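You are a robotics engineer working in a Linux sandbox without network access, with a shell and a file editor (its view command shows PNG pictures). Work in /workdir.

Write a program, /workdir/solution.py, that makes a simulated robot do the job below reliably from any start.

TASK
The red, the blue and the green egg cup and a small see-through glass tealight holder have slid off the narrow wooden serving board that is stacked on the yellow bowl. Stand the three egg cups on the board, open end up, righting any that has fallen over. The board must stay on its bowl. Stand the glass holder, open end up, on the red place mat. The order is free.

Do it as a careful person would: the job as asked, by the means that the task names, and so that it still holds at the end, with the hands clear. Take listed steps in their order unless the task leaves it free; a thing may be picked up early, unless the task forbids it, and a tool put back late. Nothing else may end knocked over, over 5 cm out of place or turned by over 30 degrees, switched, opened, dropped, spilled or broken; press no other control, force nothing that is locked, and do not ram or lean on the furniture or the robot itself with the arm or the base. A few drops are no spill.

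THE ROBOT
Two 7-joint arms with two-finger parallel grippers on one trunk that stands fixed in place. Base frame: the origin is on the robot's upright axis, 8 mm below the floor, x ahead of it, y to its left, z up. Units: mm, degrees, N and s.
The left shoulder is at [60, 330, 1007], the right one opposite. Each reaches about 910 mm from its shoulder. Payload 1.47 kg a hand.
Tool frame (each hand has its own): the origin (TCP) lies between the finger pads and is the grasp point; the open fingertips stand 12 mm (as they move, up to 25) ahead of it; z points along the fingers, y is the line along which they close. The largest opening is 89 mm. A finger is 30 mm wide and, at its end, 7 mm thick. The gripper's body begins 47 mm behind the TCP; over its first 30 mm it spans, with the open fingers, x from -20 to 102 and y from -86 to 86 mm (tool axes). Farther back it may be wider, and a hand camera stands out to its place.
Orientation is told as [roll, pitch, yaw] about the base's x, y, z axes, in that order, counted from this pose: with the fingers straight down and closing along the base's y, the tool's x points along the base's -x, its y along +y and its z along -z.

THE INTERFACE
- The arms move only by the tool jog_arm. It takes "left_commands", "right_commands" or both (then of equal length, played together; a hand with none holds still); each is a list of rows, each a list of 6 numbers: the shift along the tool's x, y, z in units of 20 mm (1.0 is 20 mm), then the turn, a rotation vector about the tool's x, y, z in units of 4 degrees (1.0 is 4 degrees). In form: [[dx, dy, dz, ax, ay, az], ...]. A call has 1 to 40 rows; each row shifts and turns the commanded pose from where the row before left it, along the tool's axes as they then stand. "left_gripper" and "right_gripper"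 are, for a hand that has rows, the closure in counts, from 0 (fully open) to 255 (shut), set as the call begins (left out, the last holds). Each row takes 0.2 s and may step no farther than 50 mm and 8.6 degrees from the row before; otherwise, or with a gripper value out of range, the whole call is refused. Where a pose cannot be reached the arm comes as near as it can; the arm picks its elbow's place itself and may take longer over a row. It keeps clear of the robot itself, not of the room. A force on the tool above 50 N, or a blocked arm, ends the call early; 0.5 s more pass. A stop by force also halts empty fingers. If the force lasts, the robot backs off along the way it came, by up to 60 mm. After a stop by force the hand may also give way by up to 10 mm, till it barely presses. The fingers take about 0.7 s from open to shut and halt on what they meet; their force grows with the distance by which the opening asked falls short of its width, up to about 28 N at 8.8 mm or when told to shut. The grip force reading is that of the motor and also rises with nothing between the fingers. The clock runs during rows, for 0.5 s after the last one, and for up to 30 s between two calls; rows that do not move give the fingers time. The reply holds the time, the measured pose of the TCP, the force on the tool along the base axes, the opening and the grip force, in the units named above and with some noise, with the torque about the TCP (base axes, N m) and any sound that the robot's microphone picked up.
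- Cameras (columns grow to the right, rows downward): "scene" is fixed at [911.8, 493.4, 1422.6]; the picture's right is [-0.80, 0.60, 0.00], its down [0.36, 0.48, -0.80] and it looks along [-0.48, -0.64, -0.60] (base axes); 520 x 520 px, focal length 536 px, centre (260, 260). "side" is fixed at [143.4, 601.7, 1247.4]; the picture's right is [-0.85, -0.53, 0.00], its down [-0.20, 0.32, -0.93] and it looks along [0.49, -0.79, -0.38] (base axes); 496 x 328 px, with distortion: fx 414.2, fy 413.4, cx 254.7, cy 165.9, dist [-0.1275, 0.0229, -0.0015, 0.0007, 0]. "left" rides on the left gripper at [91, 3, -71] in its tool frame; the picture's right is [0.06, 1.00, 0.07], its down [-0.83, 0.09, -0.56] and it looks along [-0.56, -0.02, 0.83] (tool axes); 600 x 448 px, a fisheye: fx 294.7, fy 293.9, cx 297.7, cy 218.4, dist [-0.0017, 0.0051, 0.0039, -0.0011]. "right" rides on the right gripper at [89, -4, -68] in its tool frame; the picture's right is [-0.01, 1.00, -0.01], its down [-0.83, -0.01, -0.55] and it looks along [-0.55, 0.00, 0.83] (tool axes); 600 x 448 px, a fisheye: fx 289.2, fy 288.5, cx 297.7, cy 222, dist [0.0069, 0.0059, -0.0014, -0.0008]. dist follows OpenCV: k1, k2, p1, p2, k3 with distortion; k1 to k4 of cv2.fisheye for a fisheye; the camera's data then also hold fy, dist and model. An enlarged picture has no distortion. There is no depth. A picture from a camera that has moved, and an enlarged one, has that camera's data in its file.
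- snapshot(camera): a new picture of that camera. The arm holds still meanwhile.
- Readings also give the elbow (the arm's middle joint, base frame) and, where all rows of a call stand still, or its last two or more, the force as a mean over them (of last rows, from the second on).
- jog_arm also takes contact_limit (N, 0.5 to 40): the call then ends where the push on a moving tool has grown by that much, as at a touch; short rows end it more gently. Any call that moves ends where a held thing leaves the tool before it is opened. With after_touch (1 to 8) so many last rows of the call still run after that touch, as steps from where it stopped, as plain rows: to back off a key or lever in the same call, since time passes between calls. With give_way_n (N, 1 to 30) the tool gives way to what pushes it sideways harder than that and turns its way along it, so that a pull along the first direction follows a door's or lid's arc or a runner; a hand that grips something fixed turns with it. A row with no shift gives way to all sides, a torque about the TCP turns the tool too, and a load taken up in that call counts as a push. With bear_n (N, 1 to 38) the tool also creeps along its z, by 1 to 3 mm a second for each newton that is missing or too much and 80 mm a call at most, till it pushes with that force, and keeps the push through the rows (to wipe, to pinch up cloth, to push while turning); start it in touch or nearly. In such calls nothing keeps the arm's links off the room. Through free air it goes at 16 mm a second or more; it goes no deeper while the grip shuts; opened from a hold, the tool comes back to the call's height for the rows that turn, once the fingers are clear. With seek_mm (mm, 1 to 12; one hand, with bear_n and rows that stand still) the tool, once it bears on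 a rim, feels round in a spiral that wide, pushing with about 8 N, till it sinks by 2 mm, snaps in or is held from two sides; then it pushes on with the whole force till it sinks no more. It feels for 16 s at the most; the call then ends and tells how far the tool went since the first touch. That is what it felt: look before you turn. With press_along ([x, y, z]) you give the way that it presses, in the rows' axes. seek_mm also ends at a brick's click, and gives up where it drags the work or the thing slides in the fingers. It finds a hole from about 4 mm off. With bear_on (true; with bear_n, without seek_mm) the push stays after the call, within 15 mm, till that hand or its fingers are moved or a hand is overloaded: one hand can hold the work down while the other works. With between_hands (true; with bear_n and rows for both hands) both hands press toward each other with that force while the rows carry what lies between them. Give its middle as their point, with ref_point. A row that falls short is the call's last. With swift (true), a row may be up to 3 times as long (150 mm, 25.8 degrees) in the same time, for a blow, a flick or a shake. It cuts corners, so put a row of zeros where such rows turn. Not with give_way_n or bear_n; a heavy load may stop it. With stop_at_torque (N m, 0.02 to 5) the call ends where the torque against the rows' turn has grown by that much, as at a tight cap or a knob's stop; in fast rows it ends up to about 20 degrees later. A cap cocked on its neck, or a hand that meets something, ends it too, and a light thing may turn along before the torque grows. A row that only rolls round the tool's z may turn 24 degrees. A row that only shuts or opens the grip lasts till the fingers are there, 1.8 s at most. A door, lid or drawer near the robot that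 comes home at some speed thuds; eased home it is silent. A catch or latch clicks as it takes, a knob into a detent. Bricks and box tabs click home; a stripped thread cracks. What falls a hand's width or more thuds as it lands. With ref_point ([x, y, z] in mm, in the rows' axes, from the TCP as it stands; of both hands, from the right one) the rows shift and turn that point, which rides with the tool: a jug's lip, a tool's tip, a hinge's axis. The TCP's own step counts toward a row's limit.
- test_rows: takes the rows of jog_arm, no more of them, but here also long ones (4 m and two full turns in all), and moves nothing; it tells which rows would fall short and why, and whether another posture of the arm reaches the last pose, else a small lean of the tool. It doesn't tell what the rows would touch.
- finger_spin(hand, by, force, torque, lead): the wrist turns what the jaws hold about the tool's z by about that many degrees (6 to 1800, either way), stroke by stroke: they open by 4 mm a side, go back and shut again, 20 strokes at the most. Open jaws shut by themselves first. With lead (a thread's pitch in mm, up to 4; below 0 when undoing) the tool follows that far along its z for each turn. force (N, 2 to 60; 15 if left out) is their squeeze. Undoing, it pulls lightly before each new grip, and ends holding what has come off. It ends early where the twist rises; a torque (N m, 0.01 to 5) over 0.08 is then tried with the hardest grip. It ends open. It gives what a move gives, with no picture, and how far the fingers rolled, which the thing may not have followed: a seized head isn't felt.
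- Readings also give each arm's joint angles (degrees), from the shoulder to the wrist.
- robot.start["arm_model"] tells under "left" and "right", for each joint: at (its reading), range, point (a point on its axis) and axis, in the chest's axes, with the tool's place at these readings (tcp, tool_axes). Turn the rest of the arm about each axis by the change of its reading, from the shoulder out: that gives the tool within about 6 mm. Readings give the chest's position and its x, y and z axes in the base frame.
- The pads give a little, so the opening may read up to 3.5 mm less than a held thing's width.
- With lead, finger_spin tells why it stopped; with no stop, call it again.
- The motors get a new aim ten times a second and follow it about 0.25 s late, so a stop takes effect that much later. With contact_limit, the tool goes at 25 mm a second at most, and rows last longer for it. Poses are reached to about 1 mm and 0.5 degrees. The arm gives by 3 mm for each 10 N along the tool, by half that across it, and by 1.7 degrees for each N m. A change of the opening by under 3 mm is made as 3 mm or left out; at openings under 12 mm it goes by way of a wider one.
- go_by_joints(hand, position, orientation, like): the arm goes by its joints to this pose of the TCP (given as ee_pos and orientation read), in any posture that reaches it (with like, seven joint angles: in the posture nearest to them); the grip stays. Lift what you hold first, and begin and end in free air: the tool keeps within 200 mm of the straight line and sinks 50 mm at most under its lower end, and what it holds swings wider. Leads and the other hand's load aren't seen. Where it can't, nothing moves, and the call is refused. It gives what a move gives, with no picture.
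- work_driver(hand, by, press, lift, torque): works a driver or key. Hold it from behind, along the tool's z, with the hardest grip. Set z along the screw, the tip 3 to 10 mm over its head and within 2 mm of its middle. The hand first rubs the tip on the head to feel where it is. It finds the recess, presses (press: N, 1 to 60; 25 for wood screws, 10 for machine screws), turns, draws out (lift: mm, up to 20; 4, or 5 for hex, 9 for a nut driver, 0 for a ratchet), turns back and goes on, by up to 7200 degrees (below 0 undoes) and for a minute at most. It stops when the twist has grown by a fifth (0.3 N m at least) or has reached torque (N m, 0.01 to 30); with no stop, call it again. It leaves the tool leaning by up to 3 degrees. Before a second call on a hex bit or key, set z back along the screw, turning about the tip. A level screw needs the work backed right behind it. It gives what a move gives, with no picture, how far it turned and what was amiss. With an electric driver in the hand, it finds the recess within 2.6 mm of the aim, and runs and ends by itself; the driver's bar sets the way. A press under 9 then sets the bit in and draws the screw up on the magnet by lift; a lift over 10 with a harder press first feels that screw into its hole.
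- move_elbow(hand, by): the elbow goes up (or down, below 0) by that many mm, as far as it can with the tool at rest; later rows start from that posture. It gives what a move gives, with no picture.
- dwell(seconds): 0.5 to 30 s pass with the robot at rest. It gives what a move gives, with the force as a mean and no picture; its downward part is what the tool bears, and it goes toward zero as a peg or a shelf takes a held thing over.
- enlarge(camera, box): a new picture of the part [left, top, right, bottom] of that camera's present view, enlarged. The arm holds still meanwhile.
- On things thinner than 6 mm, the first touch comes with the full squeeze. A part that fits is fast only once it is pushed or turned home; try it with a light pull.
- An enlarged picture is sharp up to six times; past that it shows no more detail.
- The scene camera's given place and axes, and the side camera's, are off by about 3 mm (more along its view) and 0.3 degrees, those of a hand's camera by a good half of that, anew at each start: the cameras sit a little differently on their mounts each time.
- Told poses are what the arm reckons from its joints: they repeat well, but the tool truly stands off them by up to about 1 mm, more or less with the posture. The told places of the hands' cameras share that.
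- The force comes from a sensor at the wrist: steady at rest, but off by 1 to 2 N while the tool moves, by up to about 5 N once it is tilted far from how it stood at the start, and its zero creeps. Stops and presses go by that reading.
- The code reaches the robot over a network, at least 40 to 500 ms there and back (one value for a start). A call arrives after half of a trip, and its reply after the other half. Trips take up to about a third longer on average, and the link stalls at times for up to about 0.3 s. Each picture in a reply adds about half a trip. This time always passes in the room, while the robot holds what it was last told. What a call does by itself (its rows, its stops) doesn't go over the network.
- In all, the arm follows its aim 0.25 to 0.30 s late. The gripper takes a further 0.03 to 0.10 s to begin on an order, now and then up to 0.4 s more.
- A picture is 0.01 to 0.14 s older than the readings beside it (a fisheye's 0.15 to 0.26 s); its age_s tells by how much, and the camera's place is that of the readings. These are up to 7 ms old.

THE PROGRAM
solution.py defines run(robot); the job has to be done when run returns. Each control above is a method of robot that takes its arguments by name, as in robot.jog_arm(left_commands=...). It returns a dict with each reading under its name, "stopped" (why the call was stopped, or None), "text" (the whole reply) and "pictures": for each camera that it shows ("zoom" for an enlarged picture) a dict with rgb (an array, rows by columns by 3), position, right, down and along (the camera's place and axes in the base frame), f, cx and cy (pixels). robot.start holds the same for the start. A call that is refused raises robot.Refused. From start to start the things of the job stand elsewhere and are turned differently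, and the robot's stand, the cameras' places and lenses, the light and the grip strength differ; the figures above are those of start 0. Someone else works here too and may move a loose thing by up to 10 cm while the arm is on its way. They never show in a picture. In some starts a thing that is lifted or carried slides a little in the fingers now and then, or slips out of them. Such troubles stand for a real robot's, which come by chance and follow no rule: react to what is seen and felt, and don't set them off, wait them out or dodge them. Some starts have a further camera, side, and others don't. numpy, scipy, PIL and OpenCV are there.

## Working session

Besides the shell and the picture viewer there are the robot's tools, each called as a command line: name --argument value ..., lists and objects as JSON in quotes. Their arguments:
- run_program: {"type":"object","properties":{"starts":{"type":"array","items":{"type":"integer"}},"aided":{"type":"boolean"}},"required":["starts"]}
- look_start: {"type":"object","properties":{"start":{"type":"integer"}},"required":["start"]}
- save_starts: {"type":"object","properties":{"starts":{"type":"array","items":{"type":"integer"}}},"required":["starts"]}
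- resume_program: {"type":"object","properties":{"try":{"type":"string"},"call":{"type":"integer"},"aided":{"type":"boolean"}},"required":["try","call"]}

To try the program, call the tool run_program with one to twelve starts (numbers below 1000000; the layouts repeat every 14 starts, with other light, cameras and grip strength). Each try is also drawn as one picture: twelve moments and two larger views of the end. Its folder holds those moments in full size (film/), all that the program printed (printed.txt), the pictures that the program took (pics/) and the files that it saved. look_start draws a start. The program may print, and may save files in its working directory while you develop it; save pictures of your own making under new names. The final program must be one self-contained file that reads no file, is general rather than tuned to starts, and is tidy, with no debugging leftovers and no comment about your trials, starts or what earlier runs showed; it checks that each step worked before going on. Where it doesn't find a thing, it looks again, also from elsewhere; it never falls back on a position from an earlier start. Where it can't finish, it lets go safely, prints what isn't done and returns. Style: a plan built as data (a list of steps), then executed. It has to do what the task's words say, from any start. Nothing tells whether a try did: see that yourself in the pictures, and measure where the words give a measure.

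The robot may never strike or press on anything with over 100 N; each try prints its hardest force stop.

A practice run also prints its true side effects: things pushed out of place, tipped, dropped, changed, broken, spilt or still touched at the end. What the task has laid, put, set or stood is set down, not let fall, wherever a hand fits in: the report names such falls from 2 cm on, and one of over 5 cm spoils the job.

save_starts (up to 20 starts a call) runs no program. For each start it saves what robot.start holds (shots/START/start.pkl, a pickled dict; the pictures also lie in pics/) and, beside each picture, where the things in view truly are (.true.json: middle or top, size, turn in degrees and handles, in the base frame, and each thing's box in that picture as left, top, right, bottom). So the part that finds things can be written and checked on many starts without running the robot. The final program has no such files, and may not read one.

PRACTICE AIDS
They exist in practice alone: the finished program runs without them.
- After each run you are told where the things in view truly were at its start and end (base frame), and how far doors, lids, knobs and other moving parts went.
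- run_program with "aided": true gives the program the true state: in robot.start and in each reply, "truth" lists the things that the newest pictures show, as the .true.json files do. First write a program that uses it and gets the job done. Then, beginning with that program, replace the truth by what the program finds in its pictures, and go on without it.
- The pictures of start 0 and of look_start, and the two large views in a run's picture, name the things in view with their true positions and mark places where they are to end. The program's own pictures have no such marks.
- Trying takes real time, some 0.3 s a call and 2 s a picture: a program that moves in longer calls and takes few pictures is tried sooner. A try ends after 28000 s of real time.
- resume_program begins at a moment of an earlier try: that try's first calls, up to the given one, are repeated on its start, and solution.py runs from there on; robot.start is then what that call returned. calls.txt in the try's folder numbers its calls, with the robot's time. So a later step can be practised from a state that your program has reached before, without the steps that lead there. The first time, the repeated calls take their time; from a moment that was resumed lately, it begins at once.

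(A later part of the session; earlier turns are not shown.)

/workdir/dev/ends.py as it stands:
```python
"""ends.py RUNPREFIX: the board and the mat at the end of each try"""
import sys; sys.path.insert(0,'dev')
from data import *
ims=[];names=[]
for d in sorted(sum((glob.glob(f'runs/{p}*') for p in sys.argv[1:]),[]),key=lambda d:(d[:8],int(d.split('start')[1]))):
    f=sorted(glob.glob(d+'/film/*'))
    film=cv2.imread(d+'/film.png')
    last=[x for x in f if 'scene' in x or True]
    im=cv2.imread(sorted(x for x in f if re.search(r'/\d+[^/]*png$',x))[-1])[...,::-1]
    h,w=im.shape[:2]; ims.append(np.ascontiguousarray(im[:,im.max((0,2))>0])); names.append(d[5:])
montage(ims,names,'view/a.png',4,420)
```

run_program --starts '[700,701,702,703,704,705,706,707,708,709,710,711]'

```text
start 700: the program ran to its end; ended at 450 s after 167 calls; force stops 0; side effects: tealight holder was let fall 5 cm into its place; picture: runs/032_start700/film.png
truly, at the start (base frame, mm): egg cup middle [666.0, 156.0, 778.0], turned 135.0 degrees; serving board middle [643.0, -43.0, 841.0], turned 101.0 degrees; egg cup middle [552.0, 132.0, 778.0], turned 146.0 degrees; egg cup middle [724.0, 39.0, 777.0], turned 51.0 degrees; tealight holder middle [536.0, -168.0, 787.0], turned -99.0 degrees; place mat middle [658.0, -461.0, 759.0], its own corners [[495.0, -235.0, 759.0], [488.0, -682.0, 759.0], [821.0, -687.0, 759.0], [828.0, -240.0, 759.0]], 100% lying open
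truly, at the end (base frame, mm): egg cup middle [645.0, -45.0, 865.0], turned 150.0 degrees; serving board middle [643.0, -43.0, 841.0], turned 101.0 degrees; egg cup middle [654.0, -98.0, 865.0], turned 123.0 degrees; egg cup middle [633.0, 10.0, 865.0], turned 48.0 degrees; tealight holder middle [620.0, -416.0, 788.0], turned -126.0 degrees; place mat middle [658.0, -461.0, 759.0], its own corners [[495.0, -235.0, 759.0], [488.0, -682.0, 759.0], [821.0, -687.0, 759.0], [828.0, -240.0, 759.0]], 100% lying open
truly, parts that move: coffee mill crank turns from 0 (shut) to 360 (open) degrees: -0 at the start, -0 to -0 on the way, -0 at the end; coffee mill drawer slides from 0 (shut) to 85 (open) mm: 0 at the start, 0 to 0 on the way, 0 at the end; lighter button slides from 0 (shut) to 5 (open) mm: -0 at the start, -0 to -0 on the way, -0 at the end
Setback: the right arm stopped in row 19 (right hand): the held thing left the tool.

start 701: the program ran to its end; ended at 318 s after 129 calls; force stops 0; side effects: none; picture: runs/032_start701/film.png
truly, at the start (base frame, mm): egg cup middle [493.0, 187.0, 773.0], turned -122.0 degrees; serving board middle [618.0, 72.0, 836.0], turned -73.0 degrees; egg cup middle [502.0, 616.0, 773.0], turned 20.0 degrees; egg cup middle [667.0, 271.0, 772.0], turned 29.0 degrees; tealight holder middle [523.0, -93.0, 782.0], turned -84.0 degrees; place mat middle [695.0, -348.0, 753.0], its own corners [[494.0, -154.0, 754.0], [566.0, -596.0, 754.0], [895.0, -542.0, 754.0], [823.0, -101.0, 754.0]], 100% lying open
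truly, at the end (base frame, mm): egg cup middle [620.0, 73.0, 860.0], turned 175.0 degrees; serving board middle [618.0, 72.0, 836.0], turned -73.0 degrees; egg cup middle [635.0, 21.0, 860.0], turned -50.0 degrees; egg cup middle [604.0, 125.0, 860.0], turned -110.0 degrees; tealight holder middle [671.0, -331.0, 783.0], turned -112.0 degrees; place mat middle [695.0, -348.0, 753.0], its own corners [[494.0, -154.0, 754.0], [566.0, -596.0, 754.0], [895.0, -542.0, 754.0], [823.0, -101.0, 754.0]], 100% lying open; lighter button middle [671.0, 473.0, 778.0], slid to -0.0 (shut 0.0, open 5.0); gas lighter middle [690.0, 441.0, 764.0], turned -58.0 degrees
truly, parts that move: coffee mill crank turns from 0 (shut) to 360 (open) degrees: -0 at the start, -0 to -0 on the way, -0 at the end; coffee mill drawer slides from 0 (shut) to 85 (open) mm: 0 at the start, 0 to 0 on the way, 0 at the end; lighter button slides from 0 (shut) to 5 (open) mm: -0 at the start, -0 to -0 on the way, -0 at the end; kitchen scale tare button slides from 0 (shut) to 2 (open) mm: -0 at the start, -0 to -0 on the way, -0 at the end

start 702: the program ran to its end; ended at 400 s after 155 calls; force stops 0; side effects: none; picture: runs/032_start702/film.png
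truly, at the start (base frame, mm): egg cup middle [486.0, 148.0, 762.0], turned 68.0 degrees; serving board middle [635.0, 13.0, 824.0], turned -87.0 degrees; egg cup middle [449.0, 539.0, 762.0], turned 127.0 degrees; egg cup middle [666.0, 234.0, 761.0], turned 104.0 degrees; tealight holder middle [518.0, -132.0, 769.0], turned -87.0 degrees; place mat middle [679.0, -393.0, 741.0], its own corners [[486.0, -192.0, 741.0], [542.0, -636.0, 741.0], [872.0, -594.0, 741.0], [816.0, -151.0, 741.0]], 100% lying open; enamel bowl middle [630.0, 17.0, 781.0], turned -87.0 degrees
truly, at the end (base frame, mm): egg cup middle [637.0, -39.0, 849.0], turned 41.0 degrees; serving board middle [635.0, 13.0, 824.0], turned -87.0 degrees; egg cup middle [634.0, 17.0, 849.0], turned -34.0 degrees; egg cup middle [632.0, 72.0, 849.0], turned 176.0 degrees; tealight holder middle [660.0, -401.0, 770.0], turned -113.0 degrees; place mat middle [679.0, -393.0, 741.0], its own corners [[486.0, -192.0, 741.0], [542.0, -636.0, 741.0], [872.0, -594.0, 741.0], [816.0, -151.0, 741.0]], 100% lying open; lighter button middle [683.0, 420.0, 766.0], slid to -0.0 (shut 0.0, open 5.0); gas lighter middle [705.0, 389.0, 751.0], turned -55.0 degrees
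truly, parts that move: coffee mill crank turns from 0 (shut) to 360 (open) degrees: -0 at the start, -0 to -0 on the way, -0 at the end; coffee mill drawer slides from 0 (shut) to 85 (open) mm: 0 at the start, 0 to 0 on the way, 0 at the end; lighter button slides from 0 (shut) to 5 (open) mm: -0 at the start, -0 to -0 on the way, -0 at the end; kitchen scale tare button slides from 0 (shut) to 2 (open) mm: -0 at the start, -0 to -0 on the way, -0 at the end
Setback: the blue one is not where it was expected.

start 703: the program ran to its end; ended at 366 s after 129 calls; force stops 0; side effects: none; picture: runs/032_start703/film.png
truly, at the start (base frame, mm): egg cup middle [733.0, 221.0, 773.0], turned 47.0 degrees; serving board middle [685.0, 17.0, 836.0], turned -87.0 degrees; egg cup middle [655.0, 221.0, 773.0], turned -169.0 degrees; egg cup middle [694.0, 205.0, 773.0], turned -87.0 degrees; tealight holder middle [564.0, -108.0, 781.0], turned 93.0 degrees; place mat middle [733.0, -384.0, 753.0], its own corners [[546.0, -177.0, 753.0], [589.0, -622.0, 753.0], [920.0, -590.0, 753.0], [878.0, -145.0, 753.0]], 100% lying open
truly, at the end (base frame, mm): egg cup middle [691.0, 99.0, 860.0], turned 43.0 degrees; serving board middle [685.0, 17.0, 836.0], turned -87.0 degrees; egg cup middle [687.0, -38.0, 860.0], turned 160.0 degrees; egg cup middle [685.0, 18.0, 860.0], turned -83.0 degrees; tealight holder middle [709.0, -360.0, 782.0], turned 61.0 degrees; place mat middle [733.0, -384.0, 753.0], its own corners [[546.0, -177.0, 753.0], [589.0, -622.0, 753.0], [920.0, -590.0, 753.0], [878.0, -145.0, 753.0]], 100% lying open
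truly, parts that move: coffee mill crank turns from 0 (shut) to 360 (open) degrees: -0 at the start, -0 to -0 on the way, -0 at the end; coffee mill drawer slides from 0 (shut) to 85 (open) mm: 0 at the start, 0 to 0 on the way, 0 at the end; lighter button slides from 0 (shut) to 5 (open) mm: -0 at the start, -0 to -0 on the way, -0 at the end; kitchen scale tare button slides from 0 (shut) to 2 (open) mm: -0 at the start, -0 to -0 on the way, -0 at the end

start 704: the program ran to its end; ended at 320 s after 129 calls; force stops 0; side effects: none; picture: runs/032_start704/film.png
truly, at the start (base frame, mm): egg cup middle [473.0, 64.0, 778.0], turned 79.0 degrees; serving board middle [611.0, 24.0, 840.0], turned -104.0 degrees; egg cup middle [698.0, 198.0, 778.0], turned -65.0 degrees; egg cup middle [674.0, 324.0, 776.0], turned -48.0 degrees; tealight holder middle [503.0, -118.0, 785.0], turned -77.0 degrees; place mat middle [652.0, -388.0, 757.0], its own corners [[469.0, -177.0, 757.0], [502.0, -623.0, 757.0], [834.0, -598.0, 757.0], [802.0, -153.0, 757.0]], 100% lying open; enamel bowl middle [610.0, 26.0, 797.0], turned -88.0 degrees
truly, at the end (base frame, mm): egg cup middle [600.0, -28.0, 864.0], turned 85.0 degrees; serving board middle [611.0, 24.0, 840.0], turned -104.0 degrees; egg cup middle [612.0, 24.0, 864.0], turned -96.0 degrees; egg cup middle [627.0, 83.0, 864.0], turned 23.0 degrees; tealight holder middle [656.0, -389.0, 786.0], turned -116.0 degrees; place mat middle [652.0, -388.0, 757.0], its own corners [[469.0, -177.0, 757.0], [502.0, -623.0, 757.0], [834.0, -598.0, 757.0], [802.0, -153.0, 757.0]], 100% lying open; lighter button middle [716.0, 502.0, 781.0], slid to -0.0 (shut 0.0, open 5.0); gas lighter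 middle [721.0, 465.0, 767.0], turned -83.0 degrees
truly, parts that move: coffee mill crank turns from 0 (shut) to 360 (open) degrees: -0 at the start, -0 to -0 on the way, -0 at the end; coffee mill drawer slides from 0 (shut) to 85 (open) mm: 0 at the start, 0 to 0 on the way, 0 at the end; lighter button slides from 0 (shut) to 5 (open) mm: -0 at the start, -0 to -0 on the way, -0 at the end; kitchen scale tare button slides from 0 (shut) to 2 (open) mm: -0 at the start, -0 to -0 on the way, -0 at the end

start 705: the program ran to its end; ended at 329 s after 132 calls; force stops 0; side effects: none; picture: runs/032_start705/film.png
truly, at the start (base frame, mm): egg cup middle [528.0, 133.0, 775.0], turned -55.0 degrees; serving board middle [602.0, -106.0, 838.0], turned 96.0 degrees; egg cup middle [595.0, 226.0, 775.0], turned -40.0 degrees; egg cup middle [658.0, 273.0, 775.0], turned -174.0 degrees; tealight holder middle [472.0, -225.0, 783.0], turned -107.0 degrees; place mat middle [575.0, -521.0, 755.0], its own corners [[423.0, -287.0, 755.0], [394.0, -733.0, 755.0], [727.0, -754.0, 755.0], [755.0, -308.0, 755.0]], 100% lying open
truly, at the end (base frame, mm): egg cup middle [606.0, -153.0, 861.0], turned -61.0 degrees; serving board middle [602.0, -106.0, 838.0], turned 96.0 degrees; egg cup middle [596.0, -44.0, 861.0], turned -91.0 degrees; egg cup middle [601.0, -99.0, 861.0], turned 89.0 degrees; tealight holder middle [576.0, -534.0, 784.0], turned -150.0 degrees; place mat middle [575.0, -521.0, 755.0], its own corners [[423.0, -287.0, 755.0], [394.0, -733.0, 755.0], [727.0, -754.0, 755.0], [755.0, -308.0, 755.0]], 100% lying open
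truly, parts that move: coffee mill crank turns from 0 (shut) to 360 (open) degrees: -0 at the start, -0 to -0 on the way, -0 at the end; coffee mill drawer slides from 0 (shut) to 85 (open) mm: 0 at the start, 0 to 0 on the way, 0 at the end; lighter button slides from 0 (shut) to 5 (open) mm: -0 at the start, -0 to -0 on the way, -0 at the end; kitchen scale tare button slides from 0 (shut) to 2 (open) mm: -0 at the start, -0 to -0 on the way, -0 at the end

start 706: the program ran to its end; ended at 341 s after 129 calls; force stops 0; side effects: none; picture: runs/032_start706/film.png
truly, at the start (base frame, mm): egg cup middle [528.0, 309.0, 762.0], turned -102.0 degrees; serving board middle [668.0, 63.0, 825.0], turned 68.0 degrees; egg cup middle [687.0, 428.0, 762.0], turned -67.0 degrees; egg cup middle [656.0, 408.0, 769.0], turned -121.0 degrees; tealight holder middle [573.0, -78.0, 770.0], turned -86.0 degrees; place mat middle [733.0, -347.0, 742.0], its own corners [[541.0, -145.0, 742.0], [595.0, -589.0, 742.0], [925.0, -549.0, 742.0], [872.0, -105.0, 742.0]], 100% lying open
truly, at the end (base frame, mm): egg cup middle [669.0, 66.0, 848.0], turned -60.0 degrees; serving board middle [668.0, 63.0, 825.0], turned 68.0 degrees; egg cup middle [689.0, 117.0, 848.0], turned -60.0 degrees; egg cup middle [644.0, 20.0, 848.0], turned 165.0 degrees; tealight holder middle [708.0, -325.0, 771.0], turned -168.0 degrees; place mat middle [733.0, -347.0, 742.0], its own corners [[541.0, -145.0, 742.0], [595.0, -589.0, 742.0], [925.0, -549.0, 742.0], [872.0, -105.0, 742.0]], 100% lying open; lighter button middle [726.0, 481.0, 766.0], slid to -0.0 (shut 0.0, open 5.0); gas lighter middle [744.0, 448.0, 752.0], turned -61.0 degrees
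truly, parts that move: coffee mill crank turns from 0 (shut) to 360 (open) degrees: -0 at the start, -0 to -0 on the way, -0 at the end; coffee mill drawer slides from 0 (shut) to 85 (open) mm: 0 at the start, 0 to 0 on the way, 0 at the end; lighter button slides from 0 (shut) to 5 (open) mm: -0 at the start, -0 to -0 on the way, -0 at the end; kitchen scale tare button slides from 0 (shut) to 2 (open) mm: -0 at the start, -0 to -0 on the way, -0 at the end

start 707: the program ran to its end; ended at 351 s after 129 calls; force stops 0; side effects: none; picture: runs/032_start707/film.png
truly, at the start (base frame, mm): egg cup middle [697.0, 137.0, 774.0], turned 49.0 degrees; serving board middle [593.0, -92.0, 837.0], turned -72.0 degrees; egg cup middle [664.0, 283.0, 774.0], turned -2.0 degrees; egg cup middle [630.0, 94.0, 774.0], turned -96.0 degrees; tealight holder middle [467.0, -182.0, 783.0], turned -87.0 degrees; place mat middle [574.0, -486.0, 755.0], its own corners [[423.0, -252.0, 755.0], [393.0, -698.0, 755.0], [726.0, -721.0, 755.0], [755.0, -275.0, 755.0]], 100% lying open; enamel bowl middle [592.0, -86.0, 794.0], turned -104.0 degrees
truly, at the end (base frame, mm): egg cup middle [591.0, -84.0, 861.0], turned -18.0 degrees; serving board middle [593.0, -92.0, 837.0], turned -72.0 degrees; egg cup middle [606.0, -137.0, 861.0], turned -45.0 degrees; egg cup middle [574.0, -31.0, 861.0], turned 177.0 degrees; tealight holder middle [574.0, -516.0, 784.0], turned -135.0 degrees; place mat middle [574.0, -486.0, 755.0], its own corners [[423.0, -252.0, 755.0], [393.0, -698.0, 755.0], [726.0, -721.0, 755.0], [755.0, -275.0, 755.0]], 100% lying open; lighter button middle [728.0, 333.0, 779.0], slid to -0.0 (shut 0.0, open 5.0); gas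 lighter middle [730.0, 296.0, 765.0], turned -88.0 degrees
truly, parts that move: coffee mill crank turns from 0 (shut) to 360 (open) degrees: -0 at the start, -0 to -0 on the way, -0 at the end; coffee mill drawer slides from 0 (shut) to 85 (open) mm: 0 at the start, 0 to 0 on the way, 0 at the end; lighter button slides from 0 (shut) to 5 (open) mm: -0 at the start, -0 to -0 on the way, -0 at the end; kitchen scale tare button slides from 0 (shut) to 2 (open) mm: -0 at the start, -0 to -0 on the way, -0 at the end

start 708: the program ran to its end; ended at 346 s after 129 calls; force stops 0; side effects: none; picture: runs/032_start708/film.png
truly, at the start (base frame, mm): egg cup middle [636.0, 313.0, 769.0], turned -169.0 degrees; serving board middle [651.0, 34.0, 832.0], turned 104.0 degrees; egg cup middle [598.0, 560.0, 769.0], turned 31.0 degrees; egg cup middle [648.0, 216.0, 769.0], turned -85.0 degrees; tealight holder middle [552.0, -102.0, 777.0], turned -73.0 degrees; place mat middle [708.0, -364.0, 749.0], its own corners [[513.0, -164.0, 749.0], [571.0, -608.0, 749.0], [902.0, -564.0, 749.0], [844.0, -121.0, 749.0]], 100% lying open; enamel bowl middle [653.0, 33.0, 789.0], turned -75.0 degrees
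truly, at the end (base frame, mm): egg cup middle [652.0, 33.0, 855.0], turned 97.0 degrees; serving board middle [651.0, 34.0, 832.0], turned 104.0 degrees; egg cup middle [665.0, -20.0, 855.0], turned -19.0 degrees; egg cup middle [640.0, 88.0, 855.0], turned -82.0 degrees; tealight holder middle [686.0, -341.0, 778.0], turned -104.0 degrees; place mat middle [708.0, -364.0, 749.0], its own corners [[513.0, -164.0, 749.0], [571.0, -608.0, 749.0], [902.0, -564.0, 749.0], [844.0, -121.0, 749.0]], 100% lying open; lighter button middle [725.0, 451.0, 773.0], slid to -0.0 (shut 0.0, open 5.0); gas lighter middle [734.0, 415.0, 759.0], turned -76.0 degrees
truly, parts that move: coffee mill crank turns from 0 (shut) to 360 (open) degrees: -0 at the start, -0 to -0 on the way, -0 at the end; coffee mill drawer slides from 0 (shut) to 85 (open) mm: 0 at the start, 0 to 0 on the way, 0 at the end; lighter button slides from 0 (shut) to 5 (open) mm: -0 at the start, -0 to -0 on the way, -0 at the end; kitchen scale tare button slides from 0 (shut) to 2 (open) mm: -0 at the start, -0 to -0 on the way, -0 at the end

start 709: the program ran to its end; ended at 383 s after 158 calls; force stops 0; side effects: none; picture: runs/032_start709/film.png
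truly, at the start (base frame, mm): egg cup middle [690.0, 221.0, 775.0], turned -173.0 degrees; serving board middle [597.0, 38.0, 838.0], turned 121.0 degrees; egg cup middle [507.0, 208.0, 775.0], turned 10.0 degrees; egg cup middle [620.0, 204.0, 775.0], turned -88.0 degrees; tealight holder middle [553.0, -102.0, 783.0], turned 170.0 degrees; place mat middle [647.0, -379.0, 755.0], its own corners [[464.0, -168.0, 755.0], [497.0, -614.0, 755.0], [829.0, -589.0, 755.0], [796.0, -144.0, 755.0]], 100% lying open; enamel bowl middle [597.0, 33.0, 794.0], turned -87.0 degrees; coffee mill crank middle [822.0, 73.0, 938.0], turned to -0.0 degrees (shut 0.0, open 360.0)
truly, at the end (base frame, mm): egg cup middle [598.0, 38.0, 862.0], turned 90.0 degrees; serving board middle [597.0, 38.0, 838.0], turned 121.0 degrees; egg cup middle [568.0, 86.0, 862.0], turned -6.0 degrees; egg cup middle [623.0, -8.0, 862.0], turned -116.0 degrees; tealight holder middle [643.0, -383.0, 784.0], turned 142.0 degrees; place mat middle [647.0, -379.0, 755.0], its own corners [[464.0, -168.0, 755.0], [497.0, -614.0, 755.0], [829.0, -589.0, 755.0], [796.0, -144.0, 755.0]], 100% lying open; lighter button middle [678.0, 452.0, 779.0], slid to -0.0 (shut 0.0, open 5.0); gas lighter middle [688.0, 416.0, 765.0], turned -75.0 degrees; stoneware mug middle [769.0, 592.0, 794.0], turned -135.0 degrees
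truly, parts that move: coffee mill crank turns from 0 (shut) to 360 (open) degrees: -0 at the start, -0 to -0 on the way, -0 at the end; coffee mill drawer slides from 0 (shut) to 85 (open) mm: 0 at the start, 0 to 0 on the way, 0 at the end; lighter button slides from 0 (shut) to 5 (open) mm: -0 at the start, -0 to -0 on the way, -0 at the end
Setback: the red one is not where it was expected.

start 710: the program ran to its end; ended at 324 s after 132 calls; force stops 0; side effects: none; picture: runs/032_start710/film.png
truly, at the start (base frame, mm): egg cup middle [668.0, 362.0, 780.0], turned 76.0 degrees; serving board middle [684.0, -34.0, 843.0], turned -91.0 degrees; egg cup middle [573.0, 211.0, 780.0], turned 55.0 degrees; egg cup middle [707.0, 152.0, 778.0], turned -8.0 degrees; tealight holder middle [562.0, -185.0, 788.0], turned -105.0 degrees; place mat middle [695.0, -463.0, 760.0], its own corners [[525.0, -242.0, 760.0], [533.0, -689.0, 760.0], [866.0, -683.0, 760.0], [858.0, -236.0, 760.0]], 100% lying open; enamel bowl middle [687.0, -36.0, 799.0], turned -107.0 degrees
truly, at the end (base frame, mm): egg cup middle [684.0, -89.0, 866.0], turned -9.0 degrees; serving board middle [684.0, -34.0, 843.0], turned -91.0 degrees; egg cup middle [686.0, -36.0, 866.0], turned 37.0 degrees; egg cup middle [687.0, 15.0, 866.0], turned 141.0 degrees; tealight holder middle [672.0, -436.0, 789.0], turned -130.0 degrees; place mat middle [695.0, -463.0, 760.0], its own corners [[525.0, -242.0, 760.0], [533.0, -689.0, 760.0], [866.0, -683.0, 760.0], [858.0, -236.0, 760.0]], 100% lying open; lighter button middle [771.0, 414.0, 784.0], slid to -0.0 (shut 0.0, open 5.0); gas lighter middle [797.0, 387.0, 770.0], turned -45.0 degrees
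truly, parts that move: coffee mill crank turns from 0 (shut) to 360 (open) degrees: -0 at the start, -0 to -0 on the way, -0 at the end; coffee mill drawer slides from 0 (shut) to 85 (open) mm: 0 at the start, 0 to 0 on the way, 0 at the end; lighter button slides from 0 (shut) to 5 (open) mm: -0 at the start, -0 to -0 on the way, -0 at the end; kitchen scale tare button slides from 0 (shut) to 2 (open) mm: -0 at the start, -0 to -0 on the way, -0 at the end

start 711: the program ran to its end; ended at 441 s after 179 calls; force stops 0; side effects: none; picture: runs/032_start711/film.png
truly, at the start (base frame, mm): egg cup middle [541.0, 294.0, 779.0], turned 116.0 degrees; serving board middle [677.0, 12.0, 842.0], turned 90.0 degrees; egg cup middle [538.0, 145.0, 779.0], turned -164.0 degrees; egg cup middle [645.0, 112.0, 778.0], turned 131.0 degrees; tealight holder middle [566.0, -132.0, 788.0], turned -90.0 degrees; place mat middle [693.0, -416.0, 759.0], its own corners [[519.0, -198.0, 760.0], [534.0, -645.0, 760.0], [867.0, -633.0, 760.0], [852.0, -186.0, 760.0]], 100% lying open
truly, at the end (base frame, mm): egg cup middle [678.0, -36.0, 866.0], turned 82.0 degrees; serving board middle [677.0, 12.0, 842.0], turned 90.0 degrees; egg cup middle [678.0, 17.0, 866.0], turned 127.0 degrees; egg cup middle [679.0, 73.0, 866.0], turned 166.0 degrees; tealight holder middle [672.0, -415.0, 789.0], turned -118.0 degrees; place mat middle [693.0, -416.0, 759.0], its own corners [[519.0, -198.0, 760.0], [534.0, -645.0, 760.0], [867.0, -633.0, 760.0], [852.0, -186.0, 760.0]], 100% lying open; gas lighter middle [782.0, 333.0, 770.0], turned -47.0 degrees; lighter button middle [756.0, 361.0, 784.0], slid to -0.0 (shut 0.0, open 5.0)
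truly, parts that move: coffee mill crank turns from 0 (shut) to 360 (open) degrees: -0 at the start, -0 to -0 on the way, -0 at the end; coffee mill drawer slides from 0 (shut) to 85 (open) mm: 0 at the start, 0 to 0 on the way, 0 at the end; lighter button slides from 0 (shut) to 5 (open) mm: -0 at the start, -0 to -0 on the way, -0 at the end; kitchen scale tare button slides from 0 (shut) to 2 (open) mm: -0 at the start, -0 to -0 on the way, -0 at the end
Setback: the green one is not where it was expected.
```

```bash
cd /workdir; cat runs/032_start700/printed.txt; sed -n 25,85p runs/032_start700/calls.txt | tr '\n' ';'; ls runs/032_start700 runs/032_start700/film; ls runs/032_start700/pics | tr '\n' ' '
```

```text
Setback: the right arm stopped in row 19 (right hand): the held thing left the tool.
25 82.5 s jog_arm;26 83.1 s test_rows;27 86.0 s jog_arm;28 86.3 s enlarge;29 87.1 s test_rows;30 91.8 s jog_arm;31 92.2 s enlarge;32 97.5 s test_rows;33 100.5 s jog_arm;34 100.9 s enlarge;35 107.0 s jog_arm;36 108.9 s jog_arm;37 111.2 s jog_arm;38 111.7 s test_rows;39 116.3 s jog_arm;40 118.4 s jog_arm;41 121.2 s jog_arm;42 124.0 s jog_arm;43 127.0 s jog_arm;44 127.4 s snapshot;45 130.1 s jog_arm;46 130.4 s snapshot;47 133.3 s jog_arm;48 133.6 s snapshot;49 136.6 s jog_arm;50 136.9 s snapshot;51 140.2 s jog_arm;52 140.6 s snapshot;53 143.3 s jog_arm;54 143.6 s snapshot;55 146.5 s jog_arm;56 146.9 s snapshot;57 149.8 s jog_arm;58 150.2 s snapshot;59 175.7 s test_rows;60 178.6 s jog_arm;61 178.9 s enlarge;62 179.7 s test_rows;63 184.1 s jog_arm;64 184.5 s enlarge;65 191.7 s test_rows;66 194.9 s jog_arm;67 195.3 s enlarge;68 201.9 s jog_arm;69 204.1 s jog_arm;70 206.3 s jog_arm;71 206.6 s enlarge;72 209.7 s test_rows;73 215.7 s jog_arm;74 216.1 s enlarge;75 224.0 s jog_arm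;76 228.2 s jog_arm;77 230.3 s jog_arm;78 233.2 s jog_arm;79 233.5 s enlarge;80 234.8 s test_rows;81 237.0 s jog_arm;82 237.4 s enlarge;83 238.2 s test_rows;84 241.9 s jog_arm;85 242.3 s enlarge;runs/032_start700:
calls.txt
film
film.png
pics
printed.txt
solution.py

runs/032_start700/film:
00_0s.png
01_20s.png
02_61s.png
03_82s.png
04_107s.png
05_133s.png
06_192s.png
07_228s.png
08_277s.png
09_328s.png
10_390s.png
11_450s.png
000_left.json 000_left.png 000_right.json 000_right.png 000_scene.json 000_scene.png 000_side.json 000_side.png 004_right.json 004_right.png 006_right.json 006_right.png 009_right.json 009_right.png 011_right.json 011_right.png 016_left.json 016_left.png 018_left.json 018_left.png 021_left.json 021_left.png 023_left.json 023_left.png 037_zoom.json 037_zoom.png 041_zoom.json 041_zoom.png 045_zoom.json 045_zoom.png 058_right.json 058_right.png 060_right.json 060_right.png 063_right.json 063_right.png 065_right.json 065_right.png 067_left.json 067_left.png 070_left.json 070_left.png 072_left.json 072_left.png 075_left.json 075_left.png 079_zoom.json 079_zoom.png 082_zoom.json 082_zoom.png 086_zoom.json 086_zoom.png 091_zoom.json 091_zoom.png 095_zoom.json 095_zoom.png 101_zoom.json 101_zoom.png 104_zoom.json 104_zoom.png 108_zoom.json 108_zoom.png 111_zoom.json 111_zoom.png 116_zoom.json 116_zoom.png 119_zoom.json 119_zoom.png 120_left.json 120_left.png 122_zoom.json 122_zoom.png 128_zoom.json 128_zoom.png 131_zoom.json 131_zoom.png 134_zoom.json 134_zoom.png 142_zoom.json 142_zoom.png 147_zoom.json 147_zoom.png 150_zoom.json 150_zoom.png 156_zoom.json 156_zoom.png 159_zoom.json 159_zoom.png 163_zoom.json 163_zoom.png 166_zoom.json 166_zoom.png 171_zoom.json 171_zoom.png 174_zoom.json 174_zoom.png 175_left.json 175_left.png 176_zoom.json 176_zoom.png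 182_zoom.json 182_zoom.png 185_right.json 185_right.png 187_right.json 187_right.png 189_right.json 189_right.png 192_right.json 192_right.png 194_left.json 194_left.png 196_left.json 196_left.png 198_left.json 198_left.png 200_left.json 200_left.png # notes (dev only)
```

View /workdir/runs/032_start700/film.png

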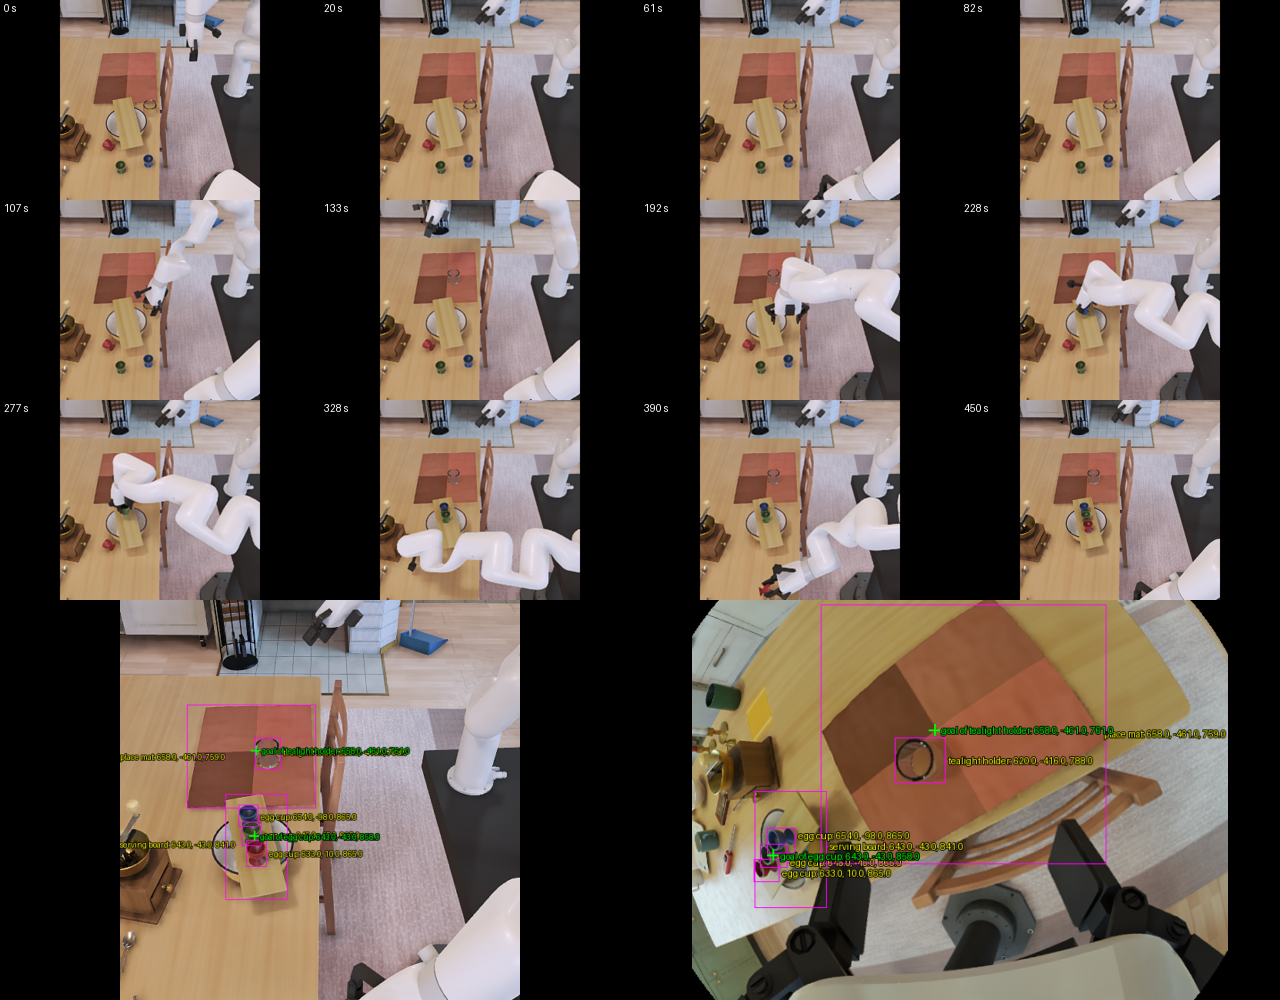

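```bash
cd /workdir && cp solution.py /tmp/solution_v2.py && rm -rf /tmp/src_v2 && cp -r src /tmp/src_v2; grep -l "left the tool\|not in the fingers" runs/*/printed.txt | while read f; do echo "$f: $(tr '\n' ' ' < $f | cut -c1-420)"; done; ls -d runs/019*
```

```text
runs/009_start0/printed.txt: Setback: the left arm stopped in row 5 (left hand): the held thing left the tool. Setback: the left arm fell short. Setback: the left arm finds no clear way. Setback: the left arm finds no clear way. Setback: the left arm finds no clear way. Setback: the right arm finds no clear way. Setback: the left arm finds no clear way. Setback: the left arm finds no clear way. Setback: the right arm finds no clear way. Setback:
runs/017_start423/printed.txt: Setback: the right arm stopped in row 14 (right hand): the held thing left the tool. Setback: the left hand felt nothing under it. Setback: the left arm finds no clear way. Setback: the board on its bowl or the mat is not to be seen. Setback: the left arm finds no clear way. Setback: the board on its bowl or the mat is not to be seen. Setback: the board on its bowl or the mat is not to be seen. Setback: the board on 
runs/017_start426/printed.txt: Setback: the red one is not in the fingers. 
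runs/017_start432/printed.txt: Setback: the left arm stopped in row 5 (left hand): the held thing left the tool. 
runs/019_start445/printed.txt: Setback: the green one is not in the fingers. 
runs/019_start454/printed.txt: Setback: the red one is not in the fingers. 
runs/021_start609/printed.txt: Setback: the right arm stopped in row 10 (right hand): the held thing left the tool. 
runs/021_start612/printed.txt: Setback: the green one is not in the fingers. 
runs/029_start1087/printed.txt: Setback: the blue one is not in the fingers. Setback: the left arm fell short. Setback: the left arm fell short. Setback: the left arm fell short. Setback: the left arm fell short. Setback: the left arm fell short. Not done: the last look over the table, which would confirm how things stand. 
runs/029_start90217/printed.txt: Setback: the left arm stopped in row 5 (left hand): the held thing left the tool. Setback: the left arm stopped in row 5 (left hand): the held thing left the tool. 
runs/032_start700/printed.txt: Setback: the right arm stopped in row 19 (right hand): the held thing left the tool. 
runs/019_start436
runs/019_start444
runs/019_start445
runs/019_start446
runs/019_start448
runs/019_start450
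runs/019_start454
runs/019_start459
runs/019_start460
runs/019_start464
```

```bash
cd /workdir && python3 dev/ends.py 032; cat dev/debug.py; cat dev/slides.py
```

```text
import pickle as _pk, time as _tm, traceback as _tb
np.set_printoptions(precision=1, suppress=True, linewidth=200, floatmode='fixed')
_LOG=[]; _T={}; _REC=[]
def _log(*a): _LOG.append(' '.join(str(x) for x in a))
class _Spy:
    def __init__(s, r): s.r=r; s.start=r.start; s.Refused=r.Refused; s.n=0; s.t=0
    def __getattr__(s, k):
        def f(**kw):
            out=getattr(s.r,k)(**kw); s.n+=1; s.t=out.get('time',s.t)
            if 'truth' in out and out.get('pictures'): _T['now']=out['truth']
            if k=='test_rows' and 'fall short' in out['text']: _log('   short:',out['text'][:160].replace('\n',' '))
            if k=='jog_arm':
                h='left' if 'left_commands' in kw else 'right'
                if h+'_gripper' in kw and not np.any(kw[h+'_commands']) and _T['job'].grip and _T['step'][0]=='pick': _log('    gripped',out[h+'_gripper_width'],out[h+'_contact_force'],out[h+'_joint angles'])
                if out['stopped']: _log('   #%d stop:'%s.n,str(out['stopped'])[:90],out[h+'_ee_pos'],out[h+'_contact_force'],out[h+'_gripper_width'])
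                if 'short' in out['text'] or 'reach' in out['text']: _log('   #%d'%s.n,[l for l in out['text'].split('\n') if 'short' in l or 'reach' in l],out[h+'_joint angles'])
                for line in out['text'].split('\n'):
                    if 'sound' in line.lower() or 'heard' in line.lower(): _log('   #%d'%s.n,line[:150])
            return out
        return f
def _true(th):
    c=[t for t in _T.get('now',[]) if t['name']==('tealight holder' if th.name==GLASS else 'egg cup')]
    if not c: return ''
    t=min(c,key=lambda t:norm(th.centre-t['centre'])); return 'err %s tilt %s'%(th.centre-t['centre'],t.get('tilt'))
def _desc(g):
    R=g.pose.R; return 'p%s h%.0f t%.0f r%.0f w%.0f+%.0f held%s %s'%(g.pose.p,lean_and_heading(R)[1]/DEG,math.atan2(R[2,0],-R[2,2])/DEG,math.asin(R[2,1])/DEG,g.width,g.opening-g.width,g.held.centre,g.held.axis)
_vinit=View.__init__
def _vi(self,picture,mount,opening):
    _vinit(self,picture,mount,opening); p=dict(picture); p['rgb']=cv2.imencode('.jpg',p['rgb'],[1,97,cv2.IMWRITE_JPEG_SAMPLING_FACTOR,cv2.IMWRITE_JPEG_SAMPLING_FACTOR_444])[1]; j=_T.get('job')
    self.id=len(_REC)
    _REC.append(dict(kind='view',pic=p,mount=tuple(mount),opening=opening,truth=_T.get('now'),step=_T.get('step'),call=_T['spy'].n,
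       held=j and j.grip and (j.grip.held.name,j.grip.held.centre,j.grip.held.axis),
       things=j and j.scene and {k:(t.centre,t.axis) for k,t in j.scene.things.items()},
       scene=j and j.scene and (j.scene.table,(j.scene.board.top,j.scene.board.heading,j.scene.board.length,j.scene.board.width),j.scene.bowl.centre)))
View.__init__=_vi
def _wrap(name):
    f=getattr(Job,name)
    def g(self,*a,**k):
        _T['job']=self; t0=_tm.process_time()
        top=name not in ('choose','locate','release','take_stock','look_at_load','check_board')
        if top: _T['step']=(name,)+a; _log('#%d t%.0f'%(_T['spy'].n,_T['spy'].t),name,*a)
        try: r=f(self,*a,**k)
        except Exception as e:
            if not isinstance(e,Setback): _log(_tb.format_exc())
            if top: _log('  SETBACK',e,*((self.arm.pose.p,self.arm.opening,self.arm.reading[self.arm.hand+'_joint angles']) if self.arm else ()))
            raise
        if name=='choose' and isinstance(r[0],Grip): _log('   ',_desc(r[0]),'gap%.1f'%a[0].hand_gap(r[0].pose,r[0].opening,a[0].name),'top%.0f'%(max(p.p[2] for p in r[1])-self.scene.table),'cpu%.0f'%(_tm.process_time()-t0))
        if name=='locate': _log('    at',r.centre,'tilt%.0f'%(r.tilt/DEG),_true(r))
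        if name=='look_at_load' and r.name!=GLASS: _log('    load',r.centre,r.axis,'tilt%.0f'%(r.carried_to(self.arm.pose).tilt/DEG),_true(r.carried_to(self.arm.pose)))
        if name=='release': _log('    release dz %.1f'%(self.arm.pose.p[2]-a[0].pose.p[2]))
        if name=='check_board' and _T.get('shift'): _log('    board',*_T.pop('shift'))
        if name=='pick' and self.grip: _log('    opening',self.arm.opening)
        if name=='feel_table': _log('    table %.1f'%self.felt_table,[t['foot_top_z'][0] for t in _T.get('now',[]) if t['name']=='egg cup'][:1])
        if name=='take_stock': _log('    table %.1f board'%self.scene.table,self.scene.board.top,'%.1f'%(self.scene.board.heading/DEG),*['| %s %s %.0f'%(n,t.centre.round().astype(int),t.tilt/DEG) for n,t in self.scene.things.items()],'cpu%.0f'%(_tm.process_time()-t0))
        return r
    setattr(Job,name,g)
for _n in ('survey','search','feel_table','inspect','pick','put','recover','choose','locate','release','take_stock','look_at_load','check_board'):
    if hasattr(Job,_n): _wrap(_n)
_sob=shifted_on_board
def shifted_on_board(scene,cup,views):
    patches=[CupPatch(v,cup,1.6,margin=120) for v in views]
    _T.setdefault('shift',[]).append('%s %s'%(cup.name,['%.2f'%support([p],cup) for p in patches]))
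    return _sob(scene,cup,views)
_run=run
def run(robot):
    _T['spy']=_Spy(robot)
    try: _run(_T['spy'])
    except Exception: print(_tb.format_exc()[-700:]); _log(_tb.format_exc())
    _log('end #%d t%.0f cpu%.0f'%(_T['spy'].n,_T['spy'].t,_tm.process_time()))
    open('log.txt','w').write('\n'.join(_LOG)+'\n'); _pk.dump(_REC,open('rec.pkl','wb'))
import sys; sys.path.insert(0,'/workdir/dev')
from data import *
def vec(s): return np.array(list(map(float,s.split())))
def purchase(c,a):
    if abs(a[1])>.7: return 99
    h=np.linspace(7,21,8)[:,None]; x,z=(c[::2]+h*unit(a)[::2]).T
    return np.minimum(15-abs(x),23.5-z).max()
n=0
for f in sorted(glob.glob('runs/*/log.txt')):
    for m in re.finditer(r'pick (red|blue|green)\n(.*?)(?=\n#\d+ t\d+ (inspect|survey))',open(f).read(),re.S):
        b=m.group(2); g=re.search(r'w(\d+)\+\d+ held\[(.*?)\] \[(.*?)\]',b)
        if not g or 'gripped' not in b: continue
        n+=1; c0,a0=vec(g[2]),vec(g[3]); L=[(vec(x),vec(y),t1,t2) for x,y,t1,t2 in re.findall(r'load \[(.*?)\] \[(.*?)\] tilt(\d+).*?tilt (\d+)',b)]
        lost=re.search(r'SETBACK.*(left the tool|not in the fingers)',b); gr=re.search(r'gripped (\S+)',b)[1]; op=re.search(r'opening (\S+)',b)
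        if lost or any(norm(c-c0)>6 for c,*_ in L):
            print(f[5:-8],m[1],'w',g[1],gr,op and op[1],c0[::2],'p%.0f'%purchase(c0,a0),*['-> %s p%.0f %s/%s'%((c-c0)[::2],purchase(c,a),t1,t2) for c,a,t1,t2 in L[:3]],'LOST '+lost[1] if lost else '')
print(n)
```

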